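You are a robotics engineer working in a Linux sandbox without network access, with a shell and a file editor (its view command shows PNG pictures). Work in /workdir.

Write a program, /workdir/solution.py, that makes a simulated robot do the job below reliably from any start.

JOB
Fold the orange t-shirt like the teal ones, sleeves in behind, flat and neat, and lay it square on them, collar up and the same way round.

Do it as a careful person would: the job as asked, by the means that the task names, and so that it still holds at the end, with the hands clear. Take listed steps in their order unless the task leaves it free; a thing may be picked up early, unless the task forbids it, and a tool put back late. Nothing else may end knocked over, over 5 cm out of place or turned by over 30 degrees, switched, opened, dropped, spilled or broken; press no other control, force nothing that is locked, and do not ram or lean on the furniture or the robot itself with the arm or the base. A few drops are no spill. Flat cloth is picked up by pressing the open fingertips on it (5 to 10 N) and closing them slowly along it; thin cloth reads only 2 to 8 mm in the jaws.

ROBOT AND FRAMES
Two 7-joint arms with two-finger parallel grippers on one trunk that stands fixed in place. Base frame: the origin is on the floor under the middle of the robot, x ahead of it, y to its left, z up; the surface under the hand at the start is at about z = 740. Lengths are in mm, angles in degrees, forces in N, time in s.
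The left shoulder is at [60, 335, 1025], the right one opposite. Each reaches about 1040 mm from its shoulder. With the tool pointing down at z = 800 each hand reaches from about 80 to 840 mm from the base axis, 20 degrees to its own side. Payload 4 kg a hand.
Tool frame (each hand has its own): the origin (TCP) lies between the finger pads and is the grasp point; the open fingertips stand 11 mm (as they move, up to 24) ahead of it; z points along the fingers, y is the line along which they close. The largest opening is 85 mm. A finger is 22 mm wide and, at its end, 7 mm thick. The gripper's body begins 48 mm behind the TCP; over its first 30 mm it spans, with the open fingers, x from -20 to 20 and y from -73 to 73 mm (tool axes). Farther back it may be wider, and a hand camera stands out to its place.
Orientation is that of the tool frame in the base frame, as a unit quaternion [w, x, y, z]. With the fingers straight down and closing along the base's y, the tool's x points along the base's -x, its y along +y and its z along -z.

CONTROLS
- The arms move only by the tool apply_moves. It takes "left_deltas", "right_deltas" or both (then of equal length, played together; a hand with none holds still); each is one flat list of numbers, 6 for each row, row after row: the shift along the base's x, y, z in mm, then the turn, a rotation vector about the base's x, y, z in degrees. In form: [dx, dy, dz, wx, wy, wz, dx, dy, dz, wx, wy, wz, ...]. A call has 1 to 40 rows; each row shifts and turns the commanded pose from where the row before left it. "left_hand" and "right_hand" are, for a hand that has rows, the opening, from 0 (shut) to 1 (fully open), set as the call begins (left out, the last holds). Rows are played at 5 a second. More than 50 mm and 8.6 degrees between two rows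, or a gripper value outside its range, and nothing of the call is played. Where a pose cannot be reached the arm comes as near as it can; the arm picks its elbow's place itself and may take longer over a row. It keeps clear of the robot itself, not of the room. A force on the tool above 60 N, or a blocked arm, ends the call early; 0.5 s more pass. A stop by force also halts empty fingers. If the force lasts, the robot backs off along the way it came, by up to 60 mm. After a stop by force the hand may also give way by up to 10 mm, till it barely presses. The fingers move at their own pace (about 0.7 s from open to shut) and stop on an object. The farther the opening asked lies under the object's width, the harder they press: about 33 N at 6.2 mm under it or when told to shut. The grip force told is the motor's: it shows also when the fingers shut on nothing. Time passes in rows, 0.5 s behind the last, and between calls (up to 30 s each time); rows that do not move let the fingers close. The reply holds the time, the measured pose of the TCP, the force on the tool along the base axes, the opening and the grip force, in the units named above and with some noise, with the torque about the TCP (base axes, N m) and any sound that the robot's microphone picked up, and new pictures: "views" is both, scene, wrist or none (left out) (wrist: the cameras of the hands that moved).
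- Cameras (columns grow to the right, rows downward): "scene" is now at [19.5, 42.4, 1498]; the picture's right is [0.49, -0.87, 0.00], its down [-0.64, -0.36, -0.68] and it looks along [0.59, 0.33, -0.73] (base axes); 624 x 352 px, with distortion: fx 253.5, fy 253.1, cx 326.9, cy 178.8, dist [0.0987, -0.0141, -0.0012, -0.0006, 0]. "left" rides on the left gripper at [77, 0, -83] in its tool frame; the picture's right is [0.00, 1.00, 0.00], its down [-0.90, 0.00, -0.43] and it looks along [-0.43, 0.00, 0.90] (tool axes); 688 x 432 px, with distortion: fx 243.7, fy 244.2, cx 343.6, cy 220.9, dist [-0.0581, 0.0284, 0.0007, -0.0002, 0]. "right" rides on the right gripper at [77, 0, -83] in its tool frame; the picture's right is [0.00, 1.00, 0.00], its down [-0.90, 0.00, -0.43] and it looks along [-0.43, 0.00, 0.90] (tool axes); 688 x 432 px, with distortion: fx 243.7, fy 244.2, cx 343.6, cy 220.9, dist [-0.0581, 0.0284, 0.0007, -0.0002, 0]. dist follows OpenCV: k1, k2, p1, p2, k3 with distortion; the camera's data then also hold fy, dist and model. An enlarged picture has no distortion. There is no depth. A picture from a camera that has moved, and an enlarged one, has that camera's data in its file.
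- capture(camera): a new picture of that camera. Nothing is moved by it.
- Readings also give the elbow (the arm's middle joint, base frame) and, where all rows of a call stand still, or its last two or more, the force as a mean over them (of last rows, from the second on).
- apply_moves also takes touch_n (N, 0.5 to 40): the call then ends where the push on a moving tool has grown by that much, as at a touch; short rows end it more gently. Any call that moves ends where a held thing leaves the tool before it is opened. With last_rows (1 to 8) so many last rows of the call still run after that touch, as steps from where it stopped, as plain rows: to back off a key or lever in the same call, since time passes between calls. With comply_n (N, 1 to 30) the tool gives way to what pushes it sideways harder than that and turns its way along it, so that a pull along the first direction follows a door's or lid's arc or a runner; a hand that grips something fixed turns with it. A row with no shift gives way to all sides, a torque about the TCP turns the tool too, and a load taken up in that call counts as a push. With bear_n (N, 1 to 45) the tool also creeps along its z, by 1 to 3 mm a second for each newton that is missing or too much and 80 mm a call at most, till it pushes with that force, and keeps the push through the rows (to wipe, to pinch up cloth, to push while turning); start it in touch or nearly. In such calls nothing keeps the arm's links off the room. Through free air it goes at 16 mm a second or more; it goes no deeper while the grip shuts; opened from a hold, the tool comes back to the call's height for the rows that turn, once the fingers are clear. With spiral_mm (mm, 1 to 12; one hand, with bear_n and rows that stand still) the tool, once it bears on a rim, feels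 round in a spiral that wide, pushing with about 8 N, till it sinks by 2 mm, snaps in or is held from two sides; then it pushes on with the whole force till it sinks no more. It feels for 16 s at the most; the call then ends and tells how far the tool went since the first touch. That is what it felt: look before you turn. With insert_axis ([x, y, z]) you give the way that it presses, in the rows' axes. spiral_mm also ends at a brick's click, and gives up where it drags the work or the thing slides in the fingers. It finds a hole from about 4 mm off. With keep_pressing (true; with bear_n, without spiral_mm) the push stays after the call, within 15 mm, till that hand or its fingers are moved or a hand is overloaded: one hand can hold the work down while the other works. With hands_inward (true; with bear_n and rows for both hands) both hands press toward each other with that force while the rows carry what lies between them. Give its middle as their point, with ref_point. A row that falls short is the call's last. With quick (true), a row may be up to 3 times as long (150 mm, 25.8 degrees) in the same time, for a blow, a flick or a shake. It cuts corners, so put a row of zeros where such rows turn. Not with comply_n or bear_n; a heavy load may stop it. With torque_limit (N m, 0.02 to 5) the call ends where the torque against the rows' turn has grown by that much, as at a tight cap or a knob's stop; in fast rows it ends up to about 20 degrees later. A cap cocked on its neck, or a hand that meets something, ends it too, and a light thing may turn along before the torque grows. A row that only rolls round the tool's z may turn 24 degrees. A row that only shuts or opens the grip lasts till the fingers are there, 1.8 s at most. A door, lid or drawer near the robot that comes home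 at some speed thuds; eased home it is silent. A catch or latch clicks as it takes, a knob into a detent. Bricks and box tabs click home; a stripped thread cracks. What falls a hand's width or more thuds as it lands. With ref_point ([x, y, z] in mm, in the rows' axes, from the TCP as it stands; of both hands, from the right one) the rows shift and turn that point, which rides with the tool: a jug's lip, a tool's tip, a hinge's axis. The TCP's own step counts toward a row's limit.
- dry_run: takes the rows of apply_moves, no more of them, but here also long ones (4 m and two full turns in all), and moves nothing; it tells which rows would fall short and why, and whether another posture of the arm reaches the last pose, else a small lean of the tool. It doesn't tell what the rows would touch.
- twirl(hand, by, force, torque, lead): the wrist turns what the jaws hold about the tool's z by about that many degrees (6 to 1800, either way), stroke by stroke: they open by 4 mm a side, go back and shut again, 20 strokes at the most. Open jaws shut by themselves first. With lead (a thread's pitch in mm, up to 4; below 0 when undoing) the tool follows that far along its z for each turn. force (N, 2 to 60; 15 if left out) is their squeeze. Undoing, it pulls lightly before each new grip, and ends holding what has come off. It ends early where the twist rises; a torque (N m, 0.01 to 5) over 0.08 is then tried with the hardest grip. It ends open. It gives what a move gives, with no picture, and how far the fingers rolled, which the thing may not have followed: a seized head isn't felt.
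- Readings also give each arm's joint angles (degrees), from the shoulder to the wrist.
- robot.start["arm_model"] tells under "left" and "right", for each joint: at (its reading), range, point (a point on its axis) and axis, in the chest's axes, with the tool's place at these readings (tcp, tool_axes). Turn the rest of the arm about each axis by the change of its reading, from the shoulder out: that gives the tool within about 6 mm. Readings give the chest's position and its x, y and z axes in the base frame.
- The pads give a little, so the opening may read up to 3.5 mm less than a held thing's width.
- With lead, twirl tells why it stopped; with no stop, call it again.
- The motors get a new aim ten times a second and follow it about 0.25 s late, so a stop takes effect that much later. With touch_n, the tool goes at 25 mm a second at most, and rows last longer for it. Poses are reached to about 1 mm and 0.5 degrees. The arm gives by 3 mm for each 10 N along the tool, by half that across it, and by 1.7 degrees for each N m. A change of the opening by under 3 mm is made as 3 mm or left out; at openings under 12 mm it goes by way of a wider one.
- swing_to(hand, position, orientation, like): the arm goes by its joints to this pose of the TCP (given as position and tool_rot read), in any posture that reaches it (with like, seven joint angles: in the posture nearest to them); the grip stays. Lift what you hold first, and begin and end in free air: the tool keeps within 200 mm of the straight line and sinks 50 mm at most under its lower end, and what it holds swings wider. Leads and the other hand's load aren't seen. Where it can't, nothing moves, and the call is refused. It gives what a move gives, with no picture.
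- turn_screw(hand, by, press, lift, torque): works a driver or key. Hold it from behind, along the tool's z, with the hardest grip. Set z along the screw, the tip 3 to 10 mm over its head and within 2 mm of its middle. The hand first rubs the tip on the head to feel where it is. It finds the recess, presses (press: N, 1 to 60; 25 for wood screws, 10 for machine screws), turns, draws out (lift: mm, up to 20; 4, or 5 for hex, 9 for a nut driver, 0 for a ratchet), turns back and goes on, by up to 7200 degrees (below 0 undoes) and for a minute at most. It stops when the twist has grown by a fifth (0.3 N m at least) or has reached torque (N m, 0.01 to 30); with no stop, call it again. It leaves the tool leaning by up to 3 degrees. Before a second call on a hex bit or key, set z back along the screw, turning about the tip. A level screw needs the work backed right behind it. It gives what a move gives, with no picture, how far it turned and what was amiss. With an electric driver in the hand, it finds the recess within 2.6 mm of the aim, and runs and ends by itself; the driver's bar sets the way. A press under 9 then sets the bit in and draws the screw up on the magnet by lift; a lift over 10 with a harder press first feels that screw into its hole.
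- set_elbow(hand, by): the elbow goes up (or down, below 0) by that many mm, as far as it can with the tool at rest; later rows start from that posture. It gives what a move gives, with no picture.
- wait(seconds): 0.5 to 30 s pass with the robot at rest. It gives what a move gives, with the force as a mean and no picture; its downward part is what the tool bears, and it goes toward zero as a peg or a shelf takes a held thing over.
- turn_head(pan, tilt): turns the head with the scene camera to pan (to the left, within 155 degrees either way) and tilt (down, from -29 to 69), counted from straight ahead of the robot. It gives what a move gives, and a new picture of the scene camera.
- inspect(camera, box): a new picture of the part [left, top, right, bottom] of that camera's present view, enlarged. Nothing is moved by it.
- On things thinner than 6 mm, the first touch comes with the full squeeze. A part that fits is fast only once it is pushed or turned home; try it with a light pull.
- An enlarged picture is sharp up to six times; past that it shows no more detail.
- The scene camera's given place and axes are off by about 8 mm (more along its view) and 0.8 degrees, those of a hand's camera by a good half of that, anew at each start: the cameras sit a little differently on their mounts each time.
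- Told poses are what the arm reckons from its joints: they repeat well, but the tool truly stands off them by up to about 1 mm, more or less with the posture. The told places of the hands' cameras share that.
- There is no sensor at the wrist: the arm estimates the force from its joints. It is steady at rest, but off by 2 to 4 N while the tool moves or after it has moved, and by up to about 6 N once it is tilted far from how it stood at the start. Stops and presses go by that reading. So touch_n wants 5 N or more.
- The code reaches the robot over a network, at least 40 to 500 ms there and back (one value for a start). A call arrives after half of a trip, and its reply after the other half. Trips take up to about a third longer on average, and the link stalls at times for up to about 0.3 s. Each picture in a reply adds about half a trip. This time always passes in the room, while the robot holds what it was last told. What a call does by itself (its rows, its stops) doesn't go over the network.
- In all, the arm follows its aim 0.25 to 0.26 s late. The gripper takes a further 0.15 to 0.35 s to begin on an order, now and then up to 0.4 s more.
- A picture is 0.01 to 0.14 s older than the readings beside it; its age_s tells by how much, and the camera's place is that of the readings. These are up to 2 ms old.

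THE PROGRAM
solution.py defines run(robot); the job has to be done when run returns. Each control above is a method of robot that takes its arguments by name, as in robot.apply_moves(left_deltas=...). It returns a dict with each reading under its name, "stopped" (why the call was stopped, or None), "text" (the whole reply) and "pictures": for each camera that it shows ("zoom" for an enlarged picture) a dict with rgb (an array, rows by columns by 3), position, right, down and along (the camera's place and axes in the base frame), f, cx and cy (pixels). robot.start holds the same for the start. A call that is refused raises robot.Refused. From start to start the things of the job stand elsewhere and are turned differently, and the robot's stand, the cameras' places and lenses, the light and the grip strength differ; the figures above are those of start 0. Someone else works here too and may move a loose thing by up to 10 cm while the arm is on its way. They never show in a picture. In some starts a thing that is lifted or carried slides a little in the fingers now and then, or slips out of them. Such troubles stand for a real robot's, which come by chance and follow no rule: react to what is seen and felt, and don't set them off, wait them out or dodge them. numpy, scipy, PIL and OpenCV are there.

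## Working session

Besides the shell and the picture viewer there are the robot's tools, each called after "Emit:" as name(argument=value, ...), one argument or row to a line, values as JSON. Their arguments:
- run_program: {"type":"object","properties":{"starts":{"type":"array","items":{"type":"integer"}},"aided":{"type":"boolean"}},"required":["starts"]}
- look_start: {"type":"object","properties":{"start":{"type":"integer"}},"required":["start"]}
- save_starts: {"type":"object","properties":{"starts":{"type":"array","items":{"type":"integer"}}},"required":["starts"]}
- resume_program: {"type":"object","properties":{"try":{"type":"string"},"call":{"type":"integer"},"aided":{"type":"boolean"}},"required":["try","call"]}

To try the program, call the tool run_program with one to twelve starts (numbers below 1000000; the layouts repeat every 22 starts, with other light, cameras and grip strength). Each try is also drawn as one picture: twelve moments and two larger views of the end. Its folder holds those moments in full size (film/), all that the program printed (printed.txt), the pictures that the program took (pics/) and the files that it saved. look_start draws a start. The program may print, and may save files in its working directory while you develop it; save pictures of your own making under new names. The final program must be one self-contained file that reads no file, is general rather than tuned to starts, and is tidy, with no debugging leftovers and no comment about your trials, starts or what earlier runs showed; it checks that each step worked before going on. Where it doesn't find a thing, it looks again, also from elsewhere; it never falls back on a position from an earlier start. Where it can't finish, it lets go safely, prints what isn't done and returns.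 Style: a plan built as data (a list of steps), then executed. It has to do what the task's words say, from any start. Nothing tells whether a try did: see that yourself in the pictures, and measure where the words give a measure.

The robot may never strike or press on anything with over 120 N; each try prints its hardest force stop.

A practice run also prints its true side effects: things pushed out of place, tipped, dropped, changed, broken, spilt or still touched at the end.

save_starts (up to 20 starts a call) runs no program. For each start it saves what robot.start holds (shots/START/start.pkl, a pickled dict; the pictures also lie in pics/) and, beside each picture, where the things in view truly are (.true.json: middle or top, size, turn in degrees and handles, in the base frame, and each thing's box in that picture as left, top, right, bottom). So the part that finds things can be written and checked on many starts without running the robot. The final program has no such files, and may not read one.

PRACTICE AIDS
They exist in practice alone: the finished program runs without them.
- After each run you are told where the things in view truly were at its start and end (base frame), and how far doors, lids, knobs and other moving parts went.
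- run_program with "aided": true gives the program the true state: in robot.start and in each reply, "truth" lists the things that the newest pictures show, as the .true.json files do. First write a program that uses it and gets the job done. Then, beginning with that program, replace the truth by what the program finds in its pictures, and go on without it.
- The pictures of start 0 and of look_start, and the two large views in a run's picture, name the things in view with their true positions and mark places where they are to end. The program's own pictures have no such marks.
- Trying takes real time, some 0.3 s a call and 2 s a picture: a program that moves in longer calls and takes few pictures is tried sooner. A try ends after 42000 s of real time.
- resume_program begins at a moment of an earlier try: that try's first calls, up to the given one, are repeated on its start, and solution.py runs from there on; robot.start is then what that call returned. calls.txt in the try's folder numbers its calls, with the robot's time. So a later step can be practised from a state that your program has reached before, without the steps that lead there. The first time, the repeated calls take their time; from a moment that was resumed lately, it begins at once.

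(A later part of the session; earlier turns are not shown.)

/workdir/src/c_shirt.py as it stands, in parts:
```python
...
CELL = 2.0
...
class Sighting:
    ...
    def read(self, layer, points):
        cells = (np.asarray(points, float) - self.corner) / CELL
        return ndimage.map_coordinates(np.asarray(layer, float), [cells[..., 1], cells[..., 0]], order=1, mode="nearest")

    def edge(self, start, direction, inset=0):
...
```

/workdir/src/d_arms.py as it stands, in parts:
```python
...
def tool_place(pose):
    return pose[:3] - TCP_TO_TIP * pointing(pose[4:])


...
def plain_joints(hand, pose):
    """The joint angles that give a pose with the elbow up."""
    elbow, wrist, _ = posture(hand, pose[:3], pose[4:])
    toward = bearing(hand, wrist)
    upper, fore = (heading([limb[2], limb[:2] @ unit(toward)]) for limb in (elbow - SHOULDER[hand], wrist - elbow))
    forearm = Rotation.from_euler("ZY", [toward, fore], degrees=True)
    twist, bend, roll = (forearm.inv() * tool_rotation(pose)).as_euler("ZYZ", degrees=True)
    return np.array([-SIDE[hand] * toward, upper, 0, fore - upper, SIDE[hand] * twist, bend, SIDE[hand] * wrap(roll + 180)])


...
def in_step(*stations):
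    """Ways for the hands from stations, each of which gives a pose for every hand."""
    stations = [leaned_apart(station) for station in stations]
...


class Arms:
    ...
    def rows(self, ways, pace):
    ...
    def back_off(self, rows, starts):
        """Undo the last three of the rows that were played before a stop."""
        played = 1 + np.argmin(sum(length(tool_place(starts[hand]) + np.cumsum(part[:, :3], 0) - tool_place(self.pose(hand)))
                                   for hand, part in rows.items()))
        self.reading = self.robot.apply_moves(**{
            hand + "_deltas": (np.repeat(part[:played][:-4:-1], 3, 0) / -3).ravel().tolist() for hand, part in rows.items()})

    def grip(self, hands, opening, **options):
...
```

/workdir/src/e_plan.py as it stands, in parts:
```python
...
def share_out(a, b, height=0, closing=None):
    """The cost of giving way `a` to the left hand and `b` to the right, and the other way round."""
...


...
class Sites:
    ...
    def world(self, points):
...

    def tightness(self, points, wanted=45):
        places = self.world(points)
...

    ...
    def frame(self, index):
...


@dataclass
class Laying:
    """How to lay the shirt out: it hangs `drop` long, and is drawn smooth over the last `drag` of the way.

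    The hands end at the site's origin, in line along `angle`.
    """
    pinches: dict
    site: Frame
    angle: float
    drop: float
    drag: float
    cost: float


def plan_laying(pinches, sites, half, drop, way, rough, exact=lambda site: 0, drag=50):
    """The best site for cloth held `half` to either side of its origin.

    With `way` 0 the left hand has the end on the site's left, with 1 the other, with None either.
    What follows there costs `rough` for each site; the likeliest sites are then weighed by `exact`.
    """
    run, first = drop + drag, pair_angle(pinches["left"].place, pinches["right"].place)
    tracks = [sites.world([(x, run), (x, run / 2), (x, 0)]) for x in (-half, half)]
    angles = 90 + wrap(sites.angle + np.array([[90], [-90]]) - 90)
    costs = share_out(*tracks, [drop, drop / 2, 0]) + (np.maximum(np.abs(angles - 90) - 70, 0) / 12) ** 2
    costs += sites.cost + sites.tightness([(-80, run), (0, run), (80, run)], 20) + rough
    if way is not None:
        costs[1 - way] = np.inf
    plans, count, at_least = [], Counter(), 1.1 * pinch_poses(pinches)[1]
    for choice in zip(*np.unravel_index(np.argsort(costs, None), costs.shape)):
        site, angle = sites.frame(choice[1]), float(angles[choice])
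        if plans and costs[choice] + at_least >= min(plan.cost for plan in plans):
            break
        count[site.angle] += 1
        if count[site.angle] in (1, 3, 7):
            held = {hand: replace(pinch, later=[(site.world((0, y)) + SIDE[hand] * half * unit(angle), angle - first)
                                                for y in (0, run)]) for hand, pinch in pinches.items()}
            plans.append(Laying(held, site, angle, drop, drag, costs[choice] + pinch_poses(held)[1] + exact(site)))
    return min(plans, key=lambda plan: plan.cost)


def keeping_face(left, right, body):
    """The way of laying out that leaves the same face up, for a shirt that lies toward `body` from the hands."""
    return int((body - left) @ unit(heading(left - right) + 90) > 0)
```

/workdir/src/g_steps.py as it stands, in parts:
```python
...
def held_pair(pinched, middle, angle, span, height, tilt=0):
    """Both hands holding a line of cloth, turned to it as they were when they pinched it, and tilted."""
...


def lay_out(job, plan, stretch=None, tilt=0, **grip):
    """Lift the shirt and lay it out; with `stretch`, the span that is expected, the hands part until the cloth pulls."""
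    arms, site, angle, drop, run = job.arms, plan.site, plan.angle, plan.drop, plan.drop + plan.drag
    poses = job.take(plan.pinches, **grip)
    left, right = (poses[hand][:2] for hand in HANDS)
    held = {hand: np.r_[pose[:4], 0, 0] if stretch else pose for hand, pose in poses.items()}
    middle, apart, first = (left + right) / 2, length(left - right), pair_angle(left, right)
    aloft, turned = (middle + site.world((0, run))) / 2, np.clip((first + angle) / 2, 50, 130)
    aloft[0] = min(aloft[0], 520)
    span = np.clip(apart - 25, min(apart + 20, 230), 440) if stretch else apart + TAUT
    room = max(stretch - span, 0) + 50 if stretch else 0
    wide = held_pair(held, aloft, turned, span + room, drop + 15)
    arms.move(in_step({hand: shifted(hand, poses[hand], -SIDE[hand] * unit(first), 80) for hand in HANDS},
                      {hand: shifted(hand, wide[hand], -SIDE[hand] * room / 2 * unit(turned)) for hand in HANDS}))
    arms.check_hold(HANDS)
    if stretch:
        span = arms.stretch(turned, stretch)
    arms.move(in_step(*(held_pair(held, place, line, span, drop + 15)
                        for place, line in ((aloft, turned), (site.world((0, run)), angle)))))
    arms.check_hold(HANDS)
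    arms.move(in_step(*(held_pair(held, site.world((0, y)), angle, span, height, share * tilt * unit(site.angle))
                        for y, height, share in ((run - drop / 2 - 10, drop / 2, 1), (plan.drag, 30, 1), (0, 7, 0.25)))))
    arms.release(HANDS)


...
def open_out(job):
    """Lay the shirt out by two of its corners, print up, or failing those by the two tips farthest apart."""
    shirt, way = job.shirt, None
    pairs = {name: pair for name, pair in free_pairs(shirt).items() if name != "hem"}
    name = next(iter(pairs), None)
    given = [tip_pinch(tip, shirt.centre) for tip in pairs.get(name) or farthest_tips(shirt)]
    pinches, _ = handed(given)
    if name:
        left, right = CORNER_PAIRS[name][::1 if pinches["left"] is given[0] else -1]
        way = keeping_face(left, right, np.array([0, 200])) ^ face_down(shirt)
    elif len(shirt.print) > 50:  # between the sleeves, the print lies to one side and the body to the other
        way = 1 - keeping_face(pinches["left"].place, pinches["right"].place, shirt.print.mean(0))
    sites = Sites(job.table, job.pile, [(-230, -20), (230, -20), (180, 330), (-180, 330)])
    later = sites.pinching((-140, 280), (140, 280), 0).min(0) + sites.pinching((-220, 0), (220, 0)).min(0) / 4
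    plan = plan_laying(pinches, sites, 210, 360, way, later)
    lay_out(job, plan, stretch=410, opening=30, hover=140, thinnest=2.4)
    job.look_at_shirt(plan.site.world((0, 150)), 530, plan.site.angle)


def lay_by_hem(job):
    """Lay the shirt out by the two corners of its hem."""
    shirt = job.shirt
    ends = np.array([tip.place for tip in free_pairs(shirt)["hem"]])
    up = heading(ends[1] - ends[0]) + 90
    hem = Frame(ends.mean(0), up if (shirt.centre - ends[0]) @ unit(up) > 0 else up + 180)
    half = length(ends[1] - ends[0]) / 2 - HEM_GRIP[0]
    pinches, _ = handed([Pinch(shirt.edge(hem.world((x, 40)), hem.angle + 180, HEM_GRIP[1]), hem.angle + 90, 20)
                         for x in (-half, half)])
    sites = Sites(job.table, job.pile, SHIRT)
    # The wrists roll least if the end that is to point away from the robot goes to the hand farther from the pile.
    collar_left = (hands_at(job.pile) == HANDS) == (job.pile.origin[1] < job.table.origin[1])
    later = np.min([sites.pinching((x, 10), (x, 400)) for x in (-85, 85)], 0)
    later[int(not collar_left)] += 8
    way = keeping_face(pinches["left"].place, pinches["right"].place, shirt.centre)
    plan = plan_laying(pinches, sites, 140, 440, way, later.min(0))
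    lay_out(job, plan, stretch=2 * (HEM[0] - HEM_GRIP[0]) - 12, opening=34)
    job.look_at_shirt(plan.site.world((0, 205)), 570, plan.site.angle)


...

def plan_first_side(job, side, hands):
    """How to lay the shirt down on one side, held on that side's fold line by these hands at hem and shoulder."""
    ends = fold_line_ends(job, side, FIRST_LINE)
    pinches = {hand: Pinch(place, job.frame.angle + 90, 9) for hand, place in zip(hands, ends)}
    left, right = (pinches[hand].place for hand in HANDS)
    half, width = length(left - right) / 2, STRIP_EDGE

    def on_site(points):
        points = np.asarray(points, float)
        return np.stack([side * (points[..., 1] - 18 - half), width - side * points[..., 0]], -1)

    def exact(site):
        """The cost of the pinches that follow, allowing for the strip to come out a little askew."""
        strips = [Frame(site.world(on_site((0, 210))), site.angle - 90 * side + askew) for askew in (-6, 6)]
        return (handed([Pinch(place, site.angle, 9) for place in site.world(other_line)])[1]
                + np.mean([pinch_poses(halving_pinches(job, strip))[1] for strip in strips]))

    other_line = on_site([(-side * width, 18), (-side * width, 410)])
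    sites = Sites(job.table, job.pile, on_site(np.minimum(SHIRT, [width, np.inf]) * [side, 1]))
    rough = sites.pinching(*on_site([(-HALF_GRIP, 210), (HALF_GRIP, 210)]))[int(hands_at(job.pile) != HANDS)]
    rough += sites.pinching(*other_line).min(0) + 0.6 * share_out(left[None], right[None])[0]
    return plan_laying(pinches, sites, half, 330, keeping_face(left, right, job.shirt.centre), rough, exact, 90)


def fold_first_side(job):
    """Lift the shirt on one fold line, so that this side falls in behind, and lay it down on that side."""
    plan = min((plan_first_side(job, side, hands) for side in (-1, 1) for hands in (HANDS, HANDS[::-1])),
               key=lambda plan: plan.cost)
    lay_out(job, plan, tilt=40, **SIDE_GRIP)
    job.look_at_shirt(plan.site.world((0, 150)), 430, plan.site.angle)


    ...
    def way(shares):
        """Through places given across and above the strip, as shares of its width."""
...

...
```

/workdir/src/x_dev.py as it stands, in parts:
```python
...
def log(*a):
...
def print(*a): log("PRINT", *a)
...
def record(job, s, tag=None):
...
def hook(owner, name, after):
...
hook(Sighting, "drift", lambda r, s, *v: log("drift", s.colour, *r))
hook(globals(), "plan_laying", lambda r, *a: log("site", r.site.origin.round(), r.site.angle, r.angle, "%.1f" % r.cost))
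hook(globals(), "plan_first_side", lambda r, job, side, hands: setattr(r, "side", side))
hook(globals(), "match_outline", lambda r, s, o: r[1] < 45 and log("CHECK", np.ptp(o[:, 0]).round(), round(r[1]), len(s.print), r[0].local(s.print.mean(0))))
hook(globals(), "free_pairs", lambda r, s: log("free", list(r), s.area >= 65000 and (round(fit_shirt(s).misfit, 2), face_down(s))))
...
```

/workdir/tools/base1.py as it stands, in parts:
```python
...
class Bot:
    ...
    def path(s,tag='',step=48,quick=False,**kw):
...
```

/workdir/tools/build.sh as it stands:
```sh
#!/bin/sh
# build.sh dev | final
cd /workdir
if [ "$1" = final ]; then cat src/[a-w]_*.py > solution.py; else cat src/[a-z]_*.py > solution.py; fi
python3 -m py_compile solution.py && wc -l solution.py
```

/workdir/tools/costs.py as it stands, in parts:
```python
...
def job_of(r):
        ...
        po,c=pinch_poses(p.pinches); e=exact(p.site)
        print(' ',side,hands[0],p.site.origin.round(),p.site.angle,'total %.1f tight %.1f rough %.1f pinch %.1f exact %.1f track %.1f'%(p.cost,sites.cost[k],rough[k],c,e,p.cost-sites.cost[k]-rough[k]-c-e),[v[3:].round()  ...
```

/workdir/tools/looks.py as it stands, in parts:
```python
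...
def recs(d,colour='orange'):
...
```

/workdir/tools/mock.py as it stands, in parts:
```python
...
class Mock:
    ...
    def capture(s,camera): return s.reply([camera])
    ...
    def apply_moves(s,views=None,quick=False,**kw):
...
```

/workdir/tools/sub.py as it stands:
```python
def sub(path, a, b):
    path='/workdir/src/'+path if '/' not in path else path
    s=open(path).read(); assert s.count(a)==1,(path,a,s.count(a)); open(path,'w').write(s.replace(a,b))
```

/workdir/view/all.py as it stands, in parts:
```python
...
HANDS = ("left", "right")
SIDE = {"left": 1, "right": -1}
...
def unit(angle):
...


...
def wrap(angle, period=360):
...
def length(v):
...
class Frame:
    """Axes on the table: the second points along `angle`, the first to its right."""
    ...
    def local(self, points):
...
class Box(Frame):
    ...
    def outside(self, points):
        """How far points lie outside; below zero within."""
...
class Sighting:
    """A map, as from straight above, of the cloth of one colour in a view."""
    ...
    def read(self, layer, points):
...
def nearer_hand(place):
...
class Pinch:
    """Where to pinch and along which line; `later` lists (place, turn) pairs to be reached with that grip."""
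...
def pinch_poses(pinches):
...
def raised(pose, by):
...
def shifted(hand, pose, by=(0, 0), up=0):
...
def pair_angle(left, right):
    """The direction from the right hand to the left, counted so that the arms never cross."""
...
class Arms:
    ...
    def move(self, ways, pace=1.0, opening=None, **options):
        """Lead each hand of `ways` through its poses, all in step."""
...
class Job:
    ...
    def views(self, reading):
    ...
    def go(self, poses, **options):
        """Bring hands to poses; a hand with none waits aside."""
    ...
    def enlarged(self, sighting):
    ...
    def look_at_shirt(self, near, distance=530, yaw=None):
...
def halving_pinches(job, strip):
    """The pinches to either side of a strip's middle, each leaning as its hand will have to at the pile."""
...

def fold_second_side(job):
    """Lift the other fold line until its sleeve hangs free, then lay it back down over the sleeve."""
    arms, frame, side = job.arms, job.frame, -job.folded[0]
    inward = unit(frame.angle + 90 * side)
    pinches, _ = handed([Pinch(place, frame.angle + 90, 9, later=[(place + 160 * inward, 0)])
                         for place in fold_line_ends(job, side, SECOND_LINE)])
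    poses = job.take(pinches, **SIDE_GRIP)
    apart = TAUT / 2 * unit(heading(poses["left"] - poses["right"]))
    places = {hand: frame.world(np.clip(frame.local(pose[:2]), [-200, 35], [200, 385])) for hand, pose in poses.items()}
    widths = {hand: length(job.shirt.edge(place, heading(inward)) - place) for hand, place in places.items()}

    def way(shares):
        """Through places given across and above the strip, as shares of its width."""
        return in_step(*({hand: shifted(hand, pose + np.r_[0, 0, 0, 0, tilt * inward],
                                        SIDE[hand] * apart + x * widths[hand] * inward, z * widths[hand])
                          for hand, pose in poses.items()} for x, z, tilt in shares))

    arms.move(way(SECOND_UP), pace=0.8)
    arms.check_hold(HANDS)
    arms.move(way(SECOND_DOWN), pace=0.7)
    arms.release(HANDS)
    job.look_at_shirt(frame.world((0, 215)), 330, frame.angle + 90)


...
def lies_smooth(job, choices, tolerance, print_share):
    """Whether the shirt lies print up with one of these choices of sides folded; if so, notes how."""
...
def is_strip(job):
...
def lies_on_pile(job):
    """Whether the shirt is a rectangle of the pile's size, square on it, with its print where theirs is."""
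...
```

```bash
cd /workdir && cat > /tmp/e.py <<'E'
exec(open('/workdir/tools/sub.py').read())
s=open('/workdir/src/e_plan.py').read()
a=s.index('@dataclass\nclass Laying'); b=s.index('def keeping_face')
s=s[:a]+'''@dataclass
class Laying:
    """How to lay the shirt out: it hangs `drop` long, and is drawn smooth over the last `drag` of the way.

    The hands end at the site's origin, in line along `angle`. The whole cost is slow to work out.
    """
    pinches: dict
    site: Frame
    angle: float
    drop: float
    drag: float
    least_cost: float
    whole_cost: Callable


def layings(pinches, sites, half, drop, way, rough, exact=lambda site: 0, drag=50):
    """A choice of ways to lay out cloth that is held `half` to either side of a site's origin.

    With `way` 0 the left hand has the end on the site's left, with 1 the other, with None either.
    What follows costs `rough` for each site, and more by `exact`.
    """
    run, first = drop + drag, pair_angle(pinches["left"].place, pinches["right"].place)
    tracks = [sites.world([(x, run), (x, run / 2), (x, 0)]) for x in (-half, half)]
    angles = 90 + wrap(sites.angle + np.array([[90], [-90]]) - 90)
    costs = share_out(*tracks, [drop, drop / 2, 0]) + (np.maximum(np.abs(angles - 90) - 70, 0) / 12) ** 2
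    costs += sites.cost + sites.tightness([(-80, run), (0, run), (80, run)], 20) + rough
    if way is not None:
        costs[1 - way] = np.inf

    def laying(site, angle, cost):
        held = {hand: replace(pinch, later=[(site.world((0, y)) + SIDE[hand] * half * unit(angle), angle - first)
                                            for y in (0, run)]) for hand, pinch in pinches.items()}
        return Laying(held, site, angle, drop, drag, cost + taking, lambda: cost + pinch_poses(held)[1] + exact(site))

    rank, taking = Counter(), 1.1 * pinch_poses(pinches)[1]
    for choice in zip(*np.unravel_index(np.argsort(costs, None), costs.shape)):
        site = sites.frame(choice[1])
        rank[site.angle] += 1
        if rank[site.angle] in (1, 3, 5, 7, 10, 14, 20):
            yield laying(site, float(angles[choice]), costs[choice])


def cheapest(choices):
    best, lowest = None, np.inf
    for laying in sorted(choices, key=lambda laying: laying.least_cost):
        if laying.least_cost < lowest and (cost := laying.whole_cost()) < lowest:
            best, lowest = laying, cost
    return best


'''+s[b:]
open('/workdir/src/e_plan.py','w').write(s)
G='g_steps.py'
sub(G,'plan = plan_laying(pinches, sites, 210, 360, way, later)','plan = cheapest(layings(pinches, sites, 210, 360, way, later))')
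sub(G,'plan = plan_laying(pinches, sites, 140, 440, way, later.min(0))','plan = cheapest(layings(pinches, sites, 140, 440, way, later.min(0)))')
sub(G,'''def plan_first_side(job, side, hands):
    """How to lay''','''def side_layings(job, side, hands):
    """Ways to lay''')
sub(G,'''    return plan_laying(pinches, sites, half, 330, keeping_face(left, right, job.shirt.centre), rough, exact, 90)
''','''    way = keeping_face(left, right, job.shirt.centre)
    yield from layings(pinches, sites, half, 330, way, rough, exact, drag=90)
    yield from layings(pinches, sites, half, 330, way, rough + 10, exact, drag=50)
''')
sub(G,'''    plan = min((plan_first_side(job, side, hands) for side in (-1, 1) for hands in (HANDS, HANDS[::-1])),
               key=lambda plan: plan.cost)
''','''    plan = cheapest(laying for side in (-1, 1) for hands in (HANDS, HANDS[::-1])
                    for laying in side_layings(job, side, hands))
''')
X='x_dev.py'
sub(X,'''hook(globals(), "plan_laying", lambda r, *a: log("site", r.site.origin.round(), r.site.angle, r.angle, "%.1f" % r.cost))
hook(globals(), "plan_first_side", lambda r, job, side, hands: setattr(r, "side", side))
''','''hook(globals(), "cheapest", lambda r, *a: log("site", r.site.origin.round(), r.site.angle, r.angle, r.drag, "%.1f" % r.whole_cost()))
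_side_layings = side_layings
def side_layings(job, side, hands):
    for l in _side_layings(job, side, hands): l.side = side; yield l
''')
E
python3 /tmp/e.py && cat > tools/plans.py <<'E'
exec(open('/workdir/tools/costs.py').read().split("if __name__=='__main__'")[0])
done=set()
for d in [os.path.basename(p) for a in ('020','019','017') for p in glob.glob(f'/workdir/runs/{a}*')]:
    k=int(d.split('start')[1])%22
    if k in done: continue
    rs=[r for r in recs(d) if r['step']=='lay_by_hem']
    if not rs: continue
    j=job_of(rs[0])
    if not lies_smooth(j,[()],40,0.3): continue
    done.add(k); t=time.process_time()
    p=cheapest(l for side in (-1,1) for hands in (HANDS,HANDS[::-1]) for l in side_layings(j,side,hands))
    old=open(f'/workdir/runs/{d}/log.txt').read().split('== fold_first_side')[1].split('\n')[1:5]
    print(k,d,p.site.origin.round(),p.site.angle,p.drag,'%.1f'%p.whole_cost(),'| old',min(old,key=lambda l:float(l.split()[-1])),'| %.0fs'%(time.process_time()-t))
E
python3 tools/plans.py | sort -n
```

```text
0 020_start22 [722. 359.] -165.0 90 49.3 | old site [722. 359.] -165.0 105.0 48.8 | 14s
1 020_start23 [ 310. -123.] 0.0 90 4.8 | old site [314. -91.] 15.0 105.0 5.8 | 27s
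2 020_start24 [405. 109.] -45.0 90 6.3 | old site [405. 109.] -45.0 45.0 6.0 | 13s
3 020_start69 [ 750. -153.] -180.0 90 6.5 | old site [ 750. -123.] -180.0 90.0 6.2 | 22s
4 020_start26 [466. 238.] -60.0 90 8.8 | old site [431. 230.] -45.0 45.0 8.7 | 13s
5 017_start5 [336. -61.] 0.0 90 6.2 | old site [461.  70.] -30.0 60.0 4.3 | 10s
6 017_start6 [338. -59.] 15.0 90 6.9 | old site [315. -31.] 0.0 90.0 5.0 | 13s
7 019_start29 [ 336. -122.] 0.0 90 5.1 | old site [311. -61.] 0.0 90.0 5.4 | 11s
8 019_start30 [410.  -2.] 0.0 90 7.0 | old site [384.  -2.] 0.0 90.0 6.4 | 10s
9 020_start31 [410.  -3.] 0.0 90 7.3 | old site [410.  -2.] 0.0 90.0 7.5 | 9s
10 019_start32 [336.  -1.] 0.0 90 7.0 | old site [336.  -0.] 0.0 90.0 6.5 | 13s
11 020_start77 [ 339. -390.] -15.0 50 64.0 | old site [ 410. -418.] 0.0 90.0 35.5 | 9s
12 019_start34 [310. -62.] 0.0 90 5.8 | old site [311. -61.] 0.0 90.0 5.9 | 12s
13 020_start35 [493. 239.] -60.0 90 8.7 | old site [407. 231.] -45.0 45.0 7.9 | 15s
14 019_start36 [ 310. -157.] 0.0 90 4.7 | old site [311. -96.] 0.0 90.0 4.6 | 20s
15 019_start37 [430. 259.] -45.0 90 9.8 | old site [406. 259.] -45.0 45.0 6.9 | 12s
16 019_start60 [ 336. -152.] 0.0 90 6.7 | old site [ 386. -122.] 0.0 90.0 6.4 | 17s
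17 019_start39 [286. -93.] 0.0 90 5.5 | old site [313. -91.] 0.0 90.0 5.1 | 13s
18 019_start40 [441.  31.] -15.0 90 7.4 | old site [440.  62.] -15.0 75.0 5.4 | 11s
19 020_start41 [480. 139.] -45.0 90 7.1 | old site [480. 199.] -45.0 45.0 7.9 | 12s
20 020_start64 [ 338. -240.] -15.0 90 10.5 | old site [ 313. -240.] -15.0 75.0 10.1 | 8s
21 020_start43 [360. -33.] 0.0 90 6.4 | old site [456.  71.] -30.0 60.0 6.4 | 10s
```

```bash
cd /workdir && cat > /tmp/c2.py <<'E'
exec(open('/workdir/tools/costs.py').read().split("if __name__=='__main__'")[0])
d='020_start55'
r=[r for r in recs(d) if r['step']=='lay_by_hem'][0]; j=job_of(r); lies_smooth(j,[()],40,0.3); print(d,j.frame)
keep={}; pl=S.layings
def spy(*a,**k): keep['a']=a; return pl(*a,**k)
S.layings=spy
for p in S.side_layings(j,1,HANDS):
    if p.site.angle in (-15,) or p.site.angle==0 and p.drag==90:
        pinches,sites,half,drop,way,rough,exact=keep['a']
        k=np.argmin(length(sites.origin-p.site.origin)+abs(sites.angle-p.site.angle))
        po,c=pinch_poses(p.pinches); e=exact(p.site); w=p.whole_cost()
        st=p.site.world((0,87))
        print(' ',p.drag,p.site.origin.round(),p.site.angle,'total %.1f tight %.1f rough %.1f pinch %.1f exact %.1f track %.1f'%(w,sites.cost[k],rough[k],c,e,w-sites.cost[k]-rough[k]-c-e),st.round(),[round(pinch_poses(halving_pinches(j,Frame(st,p.site.angle-90+t)))[1]) for t in (-6,-3,0,3,6)])
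for f in sorted(glob.glob('/workdir/runs/0[12][0-9]*/log.txt'))[-24:]:
    t=open(f).read()
    rs=[r for r in recs(f.split('/')[3]) if r['step']=='fold_second_side']
    if not rs: continue
    old=min(t.split('== fold_first_side')[1].split('\n')[1:5],key=lambda l:float(l.split()[-1])).replace('[',' ').replace(']',' ').split()
    site=Frame(np.array(old[1:3],float),float(old[3])); j=job_of(rs[0])
    if is_strip(j): print(f.split('/')[3],site.local(j.frame.world((0,210))).round(),round(wrap(j.frame.angle-site.angle+90,180),1))
E
python3 /tmp/c2.py
```

```text
020_start55 Frame(origin=array([ 722.9, -357. ]), angle=-179.14604363915396)
  90 [ 288. -361.] -15.0 total 526.3 tight 0.0 rough 5.2 pinch 7.4 exact 512.2 track 1.5 [ 372. -383.] [12, 56, 60, 64, 1012]
  90 [ 313. -391.] -15.0 total 530.0 tight 0.0 rough 6.5 pinch 7.4 exact 514.2 track 1.9 [ 397. -413.] [12, 55, 59, 63, 1015]
  90 [ 313. -421.] -15.0 total 556.3 tight 0.0 rough 7.8 pinch 7.5 exact 538.7 track 2.4 [ 397. -443.] [13, 58, 1014, 1018, 1021]
  90 [ 360. -418.] 0.0 total 539.7 tight 0.0 rough 10.3 pinch 8.5 exact 519.0 track 1.9 [ 448. -418.] [15, 1014, 1017, 1020, 1022]
  90 [ 410. -418.] 0.0 total 535.6 tight 0.0 rough 12.0 pinch 7.9 exact 513.4 track 2.4 [ 498. -418.] [9, 11, 13, 15, 1016]
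  90 [ 338. -421.] -15.0 total 568.4 tight 0.0 rough 8.4 pinch 7.4 exact 515.2 track 37.4 [ 422. -443.] [10, 11, 59, 1013, 1016]
  90 [ 363. -421.] -15.0 total 68.6 tight 0.0 rough 9.4 pinch 7.4 exact 14.2 track 37.6 [ 447. -443.] [6, 8, 10, 12, 15]
  90 [ 286. -418.] 0.0 total 1599.8 tight 0.0 rough 71.8 pinch 10.2 exact 1516.7 track 1.0 [ 372. -418.] [1023, 1030, 1030, 2010, 2011]
  90 [ 286. -448.] 0.0 total 1604.9 tight 0.0 rough 71.9 pinch 10.8 exact 1521.0 track 1.3 [ 372. -448.] [1031, 2011, 2011, 2011, 2011]
  90 [ 336. -418.] 0.0 total 1594.3 tight 0.0 rough 71.9 pinch 9.0 exact 1512.0 track 1.4 [ 422. -418.] [1015, 1018, 1020, 1024, 2008]
  90 [ 460. -418.] 0.0 total 627.5 tight 0.0 rough 73.3 pinch 7.6 exact 508.7 track 38.0 [ 548. -418.] [8, 9, 11, 13, 1004]
  90 [ 538. -391.] -15.0 total 1150.6 tight 0.0 rough 75.1 pinch 7.1 exact 1011.6 track 56.7 [ 622. -413.] [5, 6, 6, 8, 9]
  90 [ 286. -418.] 0.0 total inf tight 0.0 rough 71.8 pinch 6.8 exact 1516.7 track inf [ 372. -418.] [1023, 1030, 1030, 2010, 2011]
  90 [ 338. -391.] -15.0 total inf tight 0.0 rough 7.0 pinch 36.2 exact 37.9 track inf [ 422. -413.] [8, 9, 12, 61, 65]
  50 [ 288. -361.] -15.0 total 536.0 tight 0.0 rough 15.2 pinch 7.4 exact 512.2 track 1.2 [ 372. -383.] [12, 56, 60, 64, 1012]
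  50 [ 313. -391.] -15.0 total 539.6 tight 0.0 rough 16.5 pinch 7.4 exact 514.2 track 1.5 [ 397. -413.] [12, 55, 59, 63, 1015]
  50 [ 363. -391.] -15.0 total 36.7 tight 0.0 rough 17.0 pinch 7.3 exact 10.5 track 1.9 [ 447. -413.] [4, 6, 8, 8, 11]
  50 [ 338. -421.] -15.0 total 543.0 tight 0.0 rough 18.4 pinch 7.4 exact 515.2 track 1.9 [ 422. -443.] [10, 11, 59, 1013, 1016]
  50 [ 413. -391.] -15.0 total 74.7 tight 0.1 rough 19.2 pinch 7.3 exact 10.8 track 37.4 [ 497. -413.] [3, 4, 4, 6, 6]
  50 [ 538. -391.] -15.0 total 1147.4 tight 0.0 rough 85.1 pinch 7.1 exact 1011.6 track 43.6 [ 622. -413.] [5, 6, 6, 8, 9]
  50 [ 338. -391.] -15.0 total inf tight 0.0 rough 17.0 pinch 36.2 exact 37.9 track inf [ 422. -413.] [8, 9, 12, 61, 65]
019_start29 [ 5. 80.] 0.1
019_start30 [ 7. 84.] 0.2
019_start32 [12. 75.] 1.0
019_start33 [ 1. 75.] 2.7
019_start34 [ 8. 82.] 0.1
019_start36 [ 6. 75.] 1.5
019_start37 [ 7. 81.] -1.1
019_start39 [ 7. 78.] -0.1
019_start40 [ 9. 82.] 0.8
019_start42 [-2. 77.] 1.0
019_start47 [-1. 80.] -0.5
019_start60 [ 5. 81.] 1.1
020_start22 [ 4. 78.] 0.7
020_start23 [ 5. 76.] -0.3
020_start24 [ 6. 80.] -0.3
020_start26 [ 8. 77.] -1.0
020_start31 [10. 81.] 0.1
020_start35 [10. 77.] 0.0
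020_start41 [ 5. 82.] 0.3
020_start43 [ 8. 77.] 0.3
020_start55 [-5. 72.] 3.3
020_start64 [-1. 81.] 0.4
020_start69 [-2. 82.] 0.4
020_start77 [-0. 74.] 1.5
```

```bash
cd /workdir && cat > /tmp/e.py <<'E'
exec(open('/workdir/tools/sub.py').read())
sub('e_plan.py','if rank[site.angle] in (1, 3, 5, 7, 10, 14, 20):','if rank[site.angle] <= 7:')
E
python3 /tmp/e.py; cat > src/y_exp.py <<'E'
P.update(cap=420)
def stereo(job, tag):
    hand = job.shirt.view.camera; pose = job.arms.pose(hand)
    for k, by in enumerate((0, 110)):
        job.arms.move({hand: 2 * [shifted(hand, pose, (0, -by * SIDE[hand]))]})
        s = job.enlarged(Sighting(job.views(job.robot.capture(camera=hand))[0], "orange", job.shirt.centre, job.shirt.z, job.table)); record(job, s, f"{tag}{k}")
def after_pile(job):
    if job.pile.outside(job.shirt.centre) > 0: return
    log("ONPILE", lies_on_pile(job)); stereo(job, "stereoA")
    if not P.get("pat"): return
    pile, arms = job.pile, job.arms; hand = nearer_hand(pile.origin)
    for k, place in enumerate(P["pat"]):
        pose = pinch_poses({hand: Pinch(pile.world(place), pile.angle + 90, 0.1)})[0][hand]; top = job.pile_height
        if not k: job.go({hand: raised(pose, top + 90)})
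        arms.move({hand: [raised(pose, top + 55), raised(pose, top + 35)]})
        arms.move({hand: [raised(pose, top + 16), raised(pose, top + 14), raised(pose, top + 55)]}, pace=0.4)
    job.look_at_shirt(pile.origin, 345, pile.angle); stereo(job, "stereoB")
AFTER["fold_onto_pile"] = after_pile
VARIANTS = {k: dict(pat=[(0, -80), (0, -25), (0, 30)]) for k in (5, 6, 7, 8)}
E
sh tools/build.sh; cat tools/mock.py | head -90; cat tools/mockall.sh; awk 'length>120{print FILENAME": "FNR": "length}' src/[a-h]*.py
```

```text
1712 solution.py
import sys,os,types,pickle,numpy as np,cv2
from scipy.spatial.transform import Rotation as R
S=types.ModuleType('S'); sys.modules['S']=S
exec(compile(open('/workdir/solution.py').read(),'/workdir/solution.py','exec'),S.__dict__)
os.makedirs('/tmp/mock',exist_ok=True); os.chdir('/tmp/mock'); os.system('rm -f log.txt *.pkl')
import json
PILES=[(637,-76,24),(373,-551,7),(393,-397,22),(614,-637,23),(443,-260,-10),(563,-445,27),(539,-402,-5),(573,-489,3),(568,-392,30),(610,-425,-28),(457,-376,9),(569,-14,204),(504,-421,7),(368,-247,-1),(399,-553,10),(521,-217,6),(500,-735,8),(398,-464,7),(546,-364,-18),(551,-333,16),(608,85,178),(495,-429,12)]
class Mock:
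    class Refused(Exception): pass
    def __init__(s,k,table):
        s.d=pickle.load(open(f'/workdir/shots/{k}/start.pkl','rb')); s.pics=s.d['pictures']
        import glob
        T=[]
        for f in glob.glob(f'/workdir/shots/{k}/pics/*.true.json'):
            t=json.load(open(f)); T+=t if isinstance(t,list) else t['things']
        teal=dict(centre=PILES[k%22][:2],yaw=PILES[k%22][2]-90); o=[t for t in T if 'orange' in t['name']][0]
        s.table=S.Box(np.array(table,float),0,np.array([1200.,700])); s.pile=S.Box(np.array(teal['centre'][:2],float),teal['yaw']+90,np.array([189.,229]))
        c=np.array(o['own_corners']); s.set('survey',S.Frame(np.array(o['centre'][:2],float),float(S.heading(c[2]-c[3]))-26)); s.yaw={h:S.Arms(types.SimpleNamespace(start=s.d)).pose(h)[3] for h in S.HANDS}
        s.start=s.reply(['scene','left','right'])
    def set(s,step,F,side=1):
        poly={'survey':[(40,-115),(110,-20),(60,70),(-70,95),(-100,-50)],'trail':[(0,-230),(140,70),(40,250),(-70,200)],'open':np.minimum(S.SHIRT,[999,335])*[1,-1]+[0,165],'hem':S.SHIRT-[0,215],'first':(np.maximum(S.SHIRT,[-85,0])-[65,210])*[side,1],'second':np.clip(S.SHIRT,[-85,0],[85,999])-[0,215],
              'side':[(-95,-215),(152,-215),(152,50),(230,130),(60,215),(-95,200)],'half':[(-95,-110),(95,-110),(95,110),(-95,110)],'carry':[(-95,-110),(95,-110),(95,110),(-95,110)]}[step]
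        s.poly=F.world(poly); s.print=F.world(np.array([(-45,-30),(45,-30),(45,30),(-45,30)])*(0.5 if step=='survey' else 0.05 if step=='open' else 1)+{'survey':(-40,-35),'hem':(0,83),'first':(-65*side,88),'second':(0,83)}.get(step,(0,-25))); s.own=s.poly[[0,-1,3,-4]] if len(poly)>8 else s.poly[[1,2,3,0]]
    def render(s,cam):
        p=dict(s.pics[cam])
        if cam!='scene':
            w,x,y,z=s.d[cam+'_tool_rot']; r=R.from_quat([x,y,z,w])
            p.update(position=np.array(s.d[cam+'_position'])+r.apply([77,0,-83]),right=r.apply([0,1,0]),down=r.apply([-.903,0,-.43]),along=r.apply([-.43,0,.903]))
        v=S.View(cam,p,np.zeros(6)); im=np.full(p['rgb'].shape,70,np.uint8)
        for poly,z,c in((s.table.corners(),740,(220,220,220)),(s.pile.corners(),770,(50,120,130)),(s.pile.world([(-45,-60),(45,-60),(45,10),(-45,10)]),782,(60,80,150)),(s.poly,744,(200,140,30)),(s.print,744,(60,80,150))):
            cv2.fillPoly(im,[np.int32(v.project(S.along_outline(poly,10),z))],c)
        p['rgb']=im; return p
    def reply(s,cams,stopped=None):
        return dict(s.d,pictures={c:s.render(c) for c in cams},stopped=stopped,truth=[dict(name='orange',own_corners=s.own.round().tolist())])
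    def turn_head(s,pan,tilt):
        r=R.from_euler('yz',[tilt,pan],degrees=True); s.pics['scene'].update(right=r.apply([0,-1,0]),down=r.apply([0,0,-1]),along=r.apply([1,0,0])); return s.reply(['scene'])
    def capture(s,camera): return s.reply([camera])
    def inspect(s,camera,box): r=s.reply([camera]); r['pictures']={'zoom':r['pictures'][camera]}; return r
    def swing_to(s,**k): return s.reply([])
    def set_elbow(s,hand,by): return s.reply([])
    def wait(s,seconds): return s.reply([])
    def apply_moves(s,views=None,quick=False,**kw):
        s.d=dict(s.d); hs=[h for h in S.HANDS if h+'_deltas' in kw]; json.dumps(kw)
        for h in hs:
            rows=np.array(kw[h+'_deltas']).reshape(-1,6); k=3 if quick else 1
            assert 1<=len(rows)<=40 and S.length(rows[:,:3]).max()<=50*k and S.length(rows[:,3:]).max()<=8.6*k,rows
            w,x,y,z=s.d[h+'_tool_rot']; r=R.from_quat([x,y,z,w])
            for row in rows:
                r=R.from_rotvec(row[3:],degrees=True)*r; a=r.apply([0,0,1]); lean=np.degrees(np.arccos(np.clip(-a[2],-1,1)))*S.unit(S.heading(a))
                s.yaw[h]+=S.wrap(S.heading((S.leaning(lean).inv()*r).apply([1,0,0]))-s.yaw[h])
            q=r.as_quat(); s.d[h+'_tool_rot']=[q[3],*q[:3]]; p=s.d[h+'_position']=np.array(s.d[h+'_position'])+rows[:,:3].sum(0)
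            e,wr,easy=S.posture(h,p+24*a,lean); s.d[h+'_elbow']=e; j7=S.SIDE[h]*(S.heading(wr-e)-s.yaw[h]); s.d[h+'_joint angles']=[0]*6+[j7]
            if S.length(wr-S.SHOULDER[h])>731 or abs(j7)>165: print('   uneasy',S.STEP,h,p,lean,j7)
            if h+'_hand' in kw: assert 0<=kw[h+'_hand']<=1; s.d[h+'_gripper_width']=round(max(85*kw[h+'_hand'],3))
        s.d['t']=round(s.d['t']+len(rows)/5+.8,1)
        return s.reply({None:[],'none':[],'scene':['scene'],'wrist':hs,'both':['scene']+hs}[views])
S.P.update(ghost=2,cap=300); S.VARIANTS.clear()
TABLES={0:(650,350),1:(550,-250),2:(550,-50),3:(650,-350),16:(650,-350),6:(600,-100),7:(600,-100),9:(700,-100),18:(700,-100),11:(550,-400),13:(550,50),15:(550,50),20:(550,-300),4:(550,50),5:(600,-100),8:(600,-100),10:(550,-50),12:(600,-100),14:(550,-250),17:(550,-100),19:(600,0),21:(600,-100)}
if __name__=='__main__':
    for k in map(int,sys.argv[1:]):
        os.makedirs(f'/tmp/mock/{k}',exist_ok=True); os.chdir(f'/tmp/mock/{k}'); os.system('rm -f *'); print('start',k,end=' '); S.run(Mock(k,TABLES[k]))
#!/bin/sh
cd /workdir; export OMP_NUM_THREADS=1 OPENBLAS_NUM_THREADS=1
python3 tools/mock.py 0 1 2 3 4 5 6 7 8 9 10 > /tmp/m1.txt 2>&1 &
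python3 tools/mock.py 11 12 13 14 15 16 17 18 19 20 21 > /tmp/m2.txt 2>&1; wait
cat /tmp/m1.txt /tmp/m2.txt | cut -c1-260
src/c_shirt.py: 58: 121
src/d_arms.py: 73: 124
src/d_arms.py: 299: 125
src/d_arms.py: 302: 125
src/g_steps.py: 53: 121
src/g_steps.py: 73: 121
```

```bash
cd /workdir && cat > /tmp/e.py <<'E'
exec(open('/workdir/tools/sub.py').read())
sub('c_shirt.py','''        cells = (np.asarray(points, float) - self.corner) / CELL
        return ndimage.map_coordinates(np.asarray(layer, float), [cells[..., 1], cells[..., 0]], order=1, mode="nearest")
''','''        columns, rows = np.moveaxis((np.asarray(points, float) - self.corner) / CELL, -1, 0)
        return ndimage.map_coordinates(np.asarray(layer, float), [rows, columns], order=1, mode="nearest")
''')
A='d_arms.py'
sub(A,'''    return np.array([-SIDE[hand] * toward, upper, 0, fore - upper, SIDE[hand] * twist, bend, SIDE[hand] * wrap(roll + 180)])
''','''    side = SIDE[hand]
    return np.array([-side * toward, upper, 0, fore - upper, side * twist, bend, side * wrap(roll + 180)])
''')
sub(A,'''        played = 1 + np.argmin(sum(length(tool_place(starts[hand]) + np.cumsum(part[:, :3], 0) - tool_place(self.pose(hand)))
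                                   for hand, part in rows.items()))
        self.reading = self.robot.apply_moves(**{
            hand + "_deltas": (np.repeat(part[:played][:-4:-1], 3, 0) / -3).ravel().tolist() for hand, part in rows.items()})
''','''        gone = {hand: tool_place(self.pose(hand)) - tool_place(starts[hand]) for hand in rows}
        played = 1 + np.argmin(sum(length(np.cumsum(part[:, :3], 0) - gone[hand]) for hand, part in rows.items()))
        back = {hand: np.repeat(part[:played][:-4:-1], 3, 0) / -3 for hand, part in rows.items()}
        self.reading = self.robot.apply_moves(**{hand + "_deltas": back[hand].ravel().tolist() for hand in rows})
''')
G='g_steps.py'
sub(G,'"""Lift the shirt and lay it out; with `stretch`, the span that is expected, the hands part until the cloth pulls."""','"""Lift the shirt and lay it out; with `stretch`, the expected span, the hands part until the cloth pulls."""')
sub(G,'''    arms.move(in_step(*(held_pair(held, site.world((0, y)), angle, span, height, share * tilt * unit(site.angle))
                        for y, height, share in ((run - drop / 2 - 10, drop / 2, 1), (plan.drag, 30, 1), (0, 7, 0.25)))))
''','''    down = [(run - drop / 2 - 10, drop / 2, tilt), (plan.drag, 30, tilt), (0, 7, tilt / 4)]
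    arms.move(in_step(*(held_pair(held, site.world((0, y)), angle, span, height, lean * unit(site.angle))
                        for y, height, lean in down)))
''')
E
python3 /tmp/e.py; sh tools/build.sh; export OMP_NUM_THREADS=1 OPENBLAS_NUM_THREADS=1; sed -i 's/S.VARIANTS.clear()/S.VARIANTS.clear() if not os.environ.get("VAR") else 0/' tools/mock.py; (VAR=1 python3 tools/mock.py 5 0 > /tmp/m1.txt 2>&1 & python3 tools/mock.py 11 20 > /tmp/m2.txt 2>&1; wait); cat /tmp/m1.txt /tmp/m2.txt | cut -c1-250; grep site /tmp/mock/11/log.txt; tail -25 /tmp/mock/5/log.txt | cut -c1-150
```

```text
1714 solution.py
start 5 t 162.4 real 41 open hem first second onto_pile
start 0 t 166.8 real 75 open hem first second onto_pile
start 11 t 148.4 real 29 open hem first second onto_pile
start 20 t 147.8 real 53 open hem first second onto_pile
site [ 275. -390.] 0.0 90.0 50 12.3
site [ 707. -360.] -180.0 90.0 50 24.8
site [ 362. -394.] -15.0 75.0 50 37.1
#99 [38s t=138.8] mv1 l:[380,350,300,3,0,0] F[0,0,0] w85 j3=0 e0 r:[522,-466,345,27,0,0] F[0,0,0] w85 j3=0 e-0 
LOOK 8 orange [ 563.7 -444.1] 41408.0 1399 {'name': 'orange', 'own_corners': [[541.0, -153.0], [641.0, -128.0], [699.0, -9.0], [468.0, -60.0]]}
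ONPILE True
#102 [39s t=139.8] mv1 r:[522,-466,345,27,0,0] F[0,0,0] w85 j3=0 e-0 
LOOK 9 orange [ 563.7 -444.1] 41380.0 1400 {'name': 'orange', 'own_corners': [[541.0, -153.0], [641.0, -128.0], [699.0, -9.0], [468.0, -60.0]]}
#105 [39s t=141.4] mv4 r:[522,-356,345,27,0,0] F[0,0,0] w85 j3=0 e-0 
LOOK 10 orange [ 562.8 -442.5] 41764.0 1367 {'name': 'orange', 'own_corners': [[541.0, -153.0], [641.0, -128.0], [699.0, -9.0], [468.0, -60.0]]}
#108 [40s t=143.2] mv5 l:[380,350,300,3,0,0] F[0,0,0] w85 j3=0 e0 r:[492,-482,139,27,0,0] F[0,0,0] w85 j3=0 e0 
#109 [40s t=144.2] mv1 l:[380,350,300,3,0,0] F[0,0,0] w85 j3=0 e0 r:[492,-482,139,27,0,0] F[0,0,0] w85 j3=0 e0 
#110 [40s t=145.4] mv2 r:[492,-482,84,27,0,0] F[0,0,0] w85 j3=0 e-0 
#111 [40s t=147.4] mv6 r:[492,-482,104,27,0,0] F[0,0,0] w85 j3=0 e-0 
#112 [40s t=148.8] mv3 r:[541,-457,84,27,0,0] F[0,0,0] w85 j3=0 e0 
#113 [40s t=150.8] mv6 r:[541,-457,104,27,0,0] F[0,0,0] w85 j3=0 e0 
#114 [40s t=152.2] mv3 r:[590,-432,84,27,0,0] F[0,0,0] w85 j3=0 e0 
#115 [40s t=154.2] mv6 r:[590,-432,104,27,0,0] F[0,0,0] w85 j3=0 e-0 
#116 [40s t=156.2] mv6 l:[380,350,300,3,0,0] F[0,0,0] w85 j3=0 e0 r:[522,-466,345,27,0,0] F[0,0,0] w85 j3=0 e-0 
#117 [40s t=157.2] mv1 l:[380,350,300,3,0,0] F[0,0,0] w85 j3=0 e0 r:[522,-466,345,27,0,0] F[0,0,0] w85 j3=0 e-0 
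LOOK 11 orange [ 563.7 -444.1] 41408.0 1399 {'name': 'orange', 'own_corners': [[541.0, -153.0], [641.0, -128.0], [699.0, -9.0], [468.0, -60.0]]}
#120 [40s t=158.2] mv1 r:[522,-466,345,27,0,0] F[0,0,0] w85 j3=0 e-0 
LOOK 12 orange [ 563.7 -444.1] 41380.0 1400 {'name': 'orange', 'own_corners': [[541.0, -153.0], [641.0, -128.0], [699.0, -9.0], [468.0, -60.0]]}
#123 [41s t=159.8] mv4 r:[522,-356,345,27,0,0] F[0,0,0] w85 j3=0 e0 
LOOK 13 orange [ 562.8 -442.5] 41764.0 1367 {'name': 'orange', 'own_corners': [[541.0, -153.0], [641.0, -128.0], [699.0, -9.0], [468.0, -60.0]]}
#126 [41s t=161.4] mv4 l:[476,380,437,0,15,0] F[0,0,0] w85 j3=0 e0 r:[476,-380,437,0,15,0] F[0,0,0] w85 j3=0 e-0 
#127 [41s t=162.4] mv1 l:[476,380,437,0,15,0] F[0,0,0] w85 j3=0 e0 r:[476,-380,437,0,15,0] F[0,0,0] w85 j3=0 e-0 
PRINT Done: the shirt lies folded on the pile.
```

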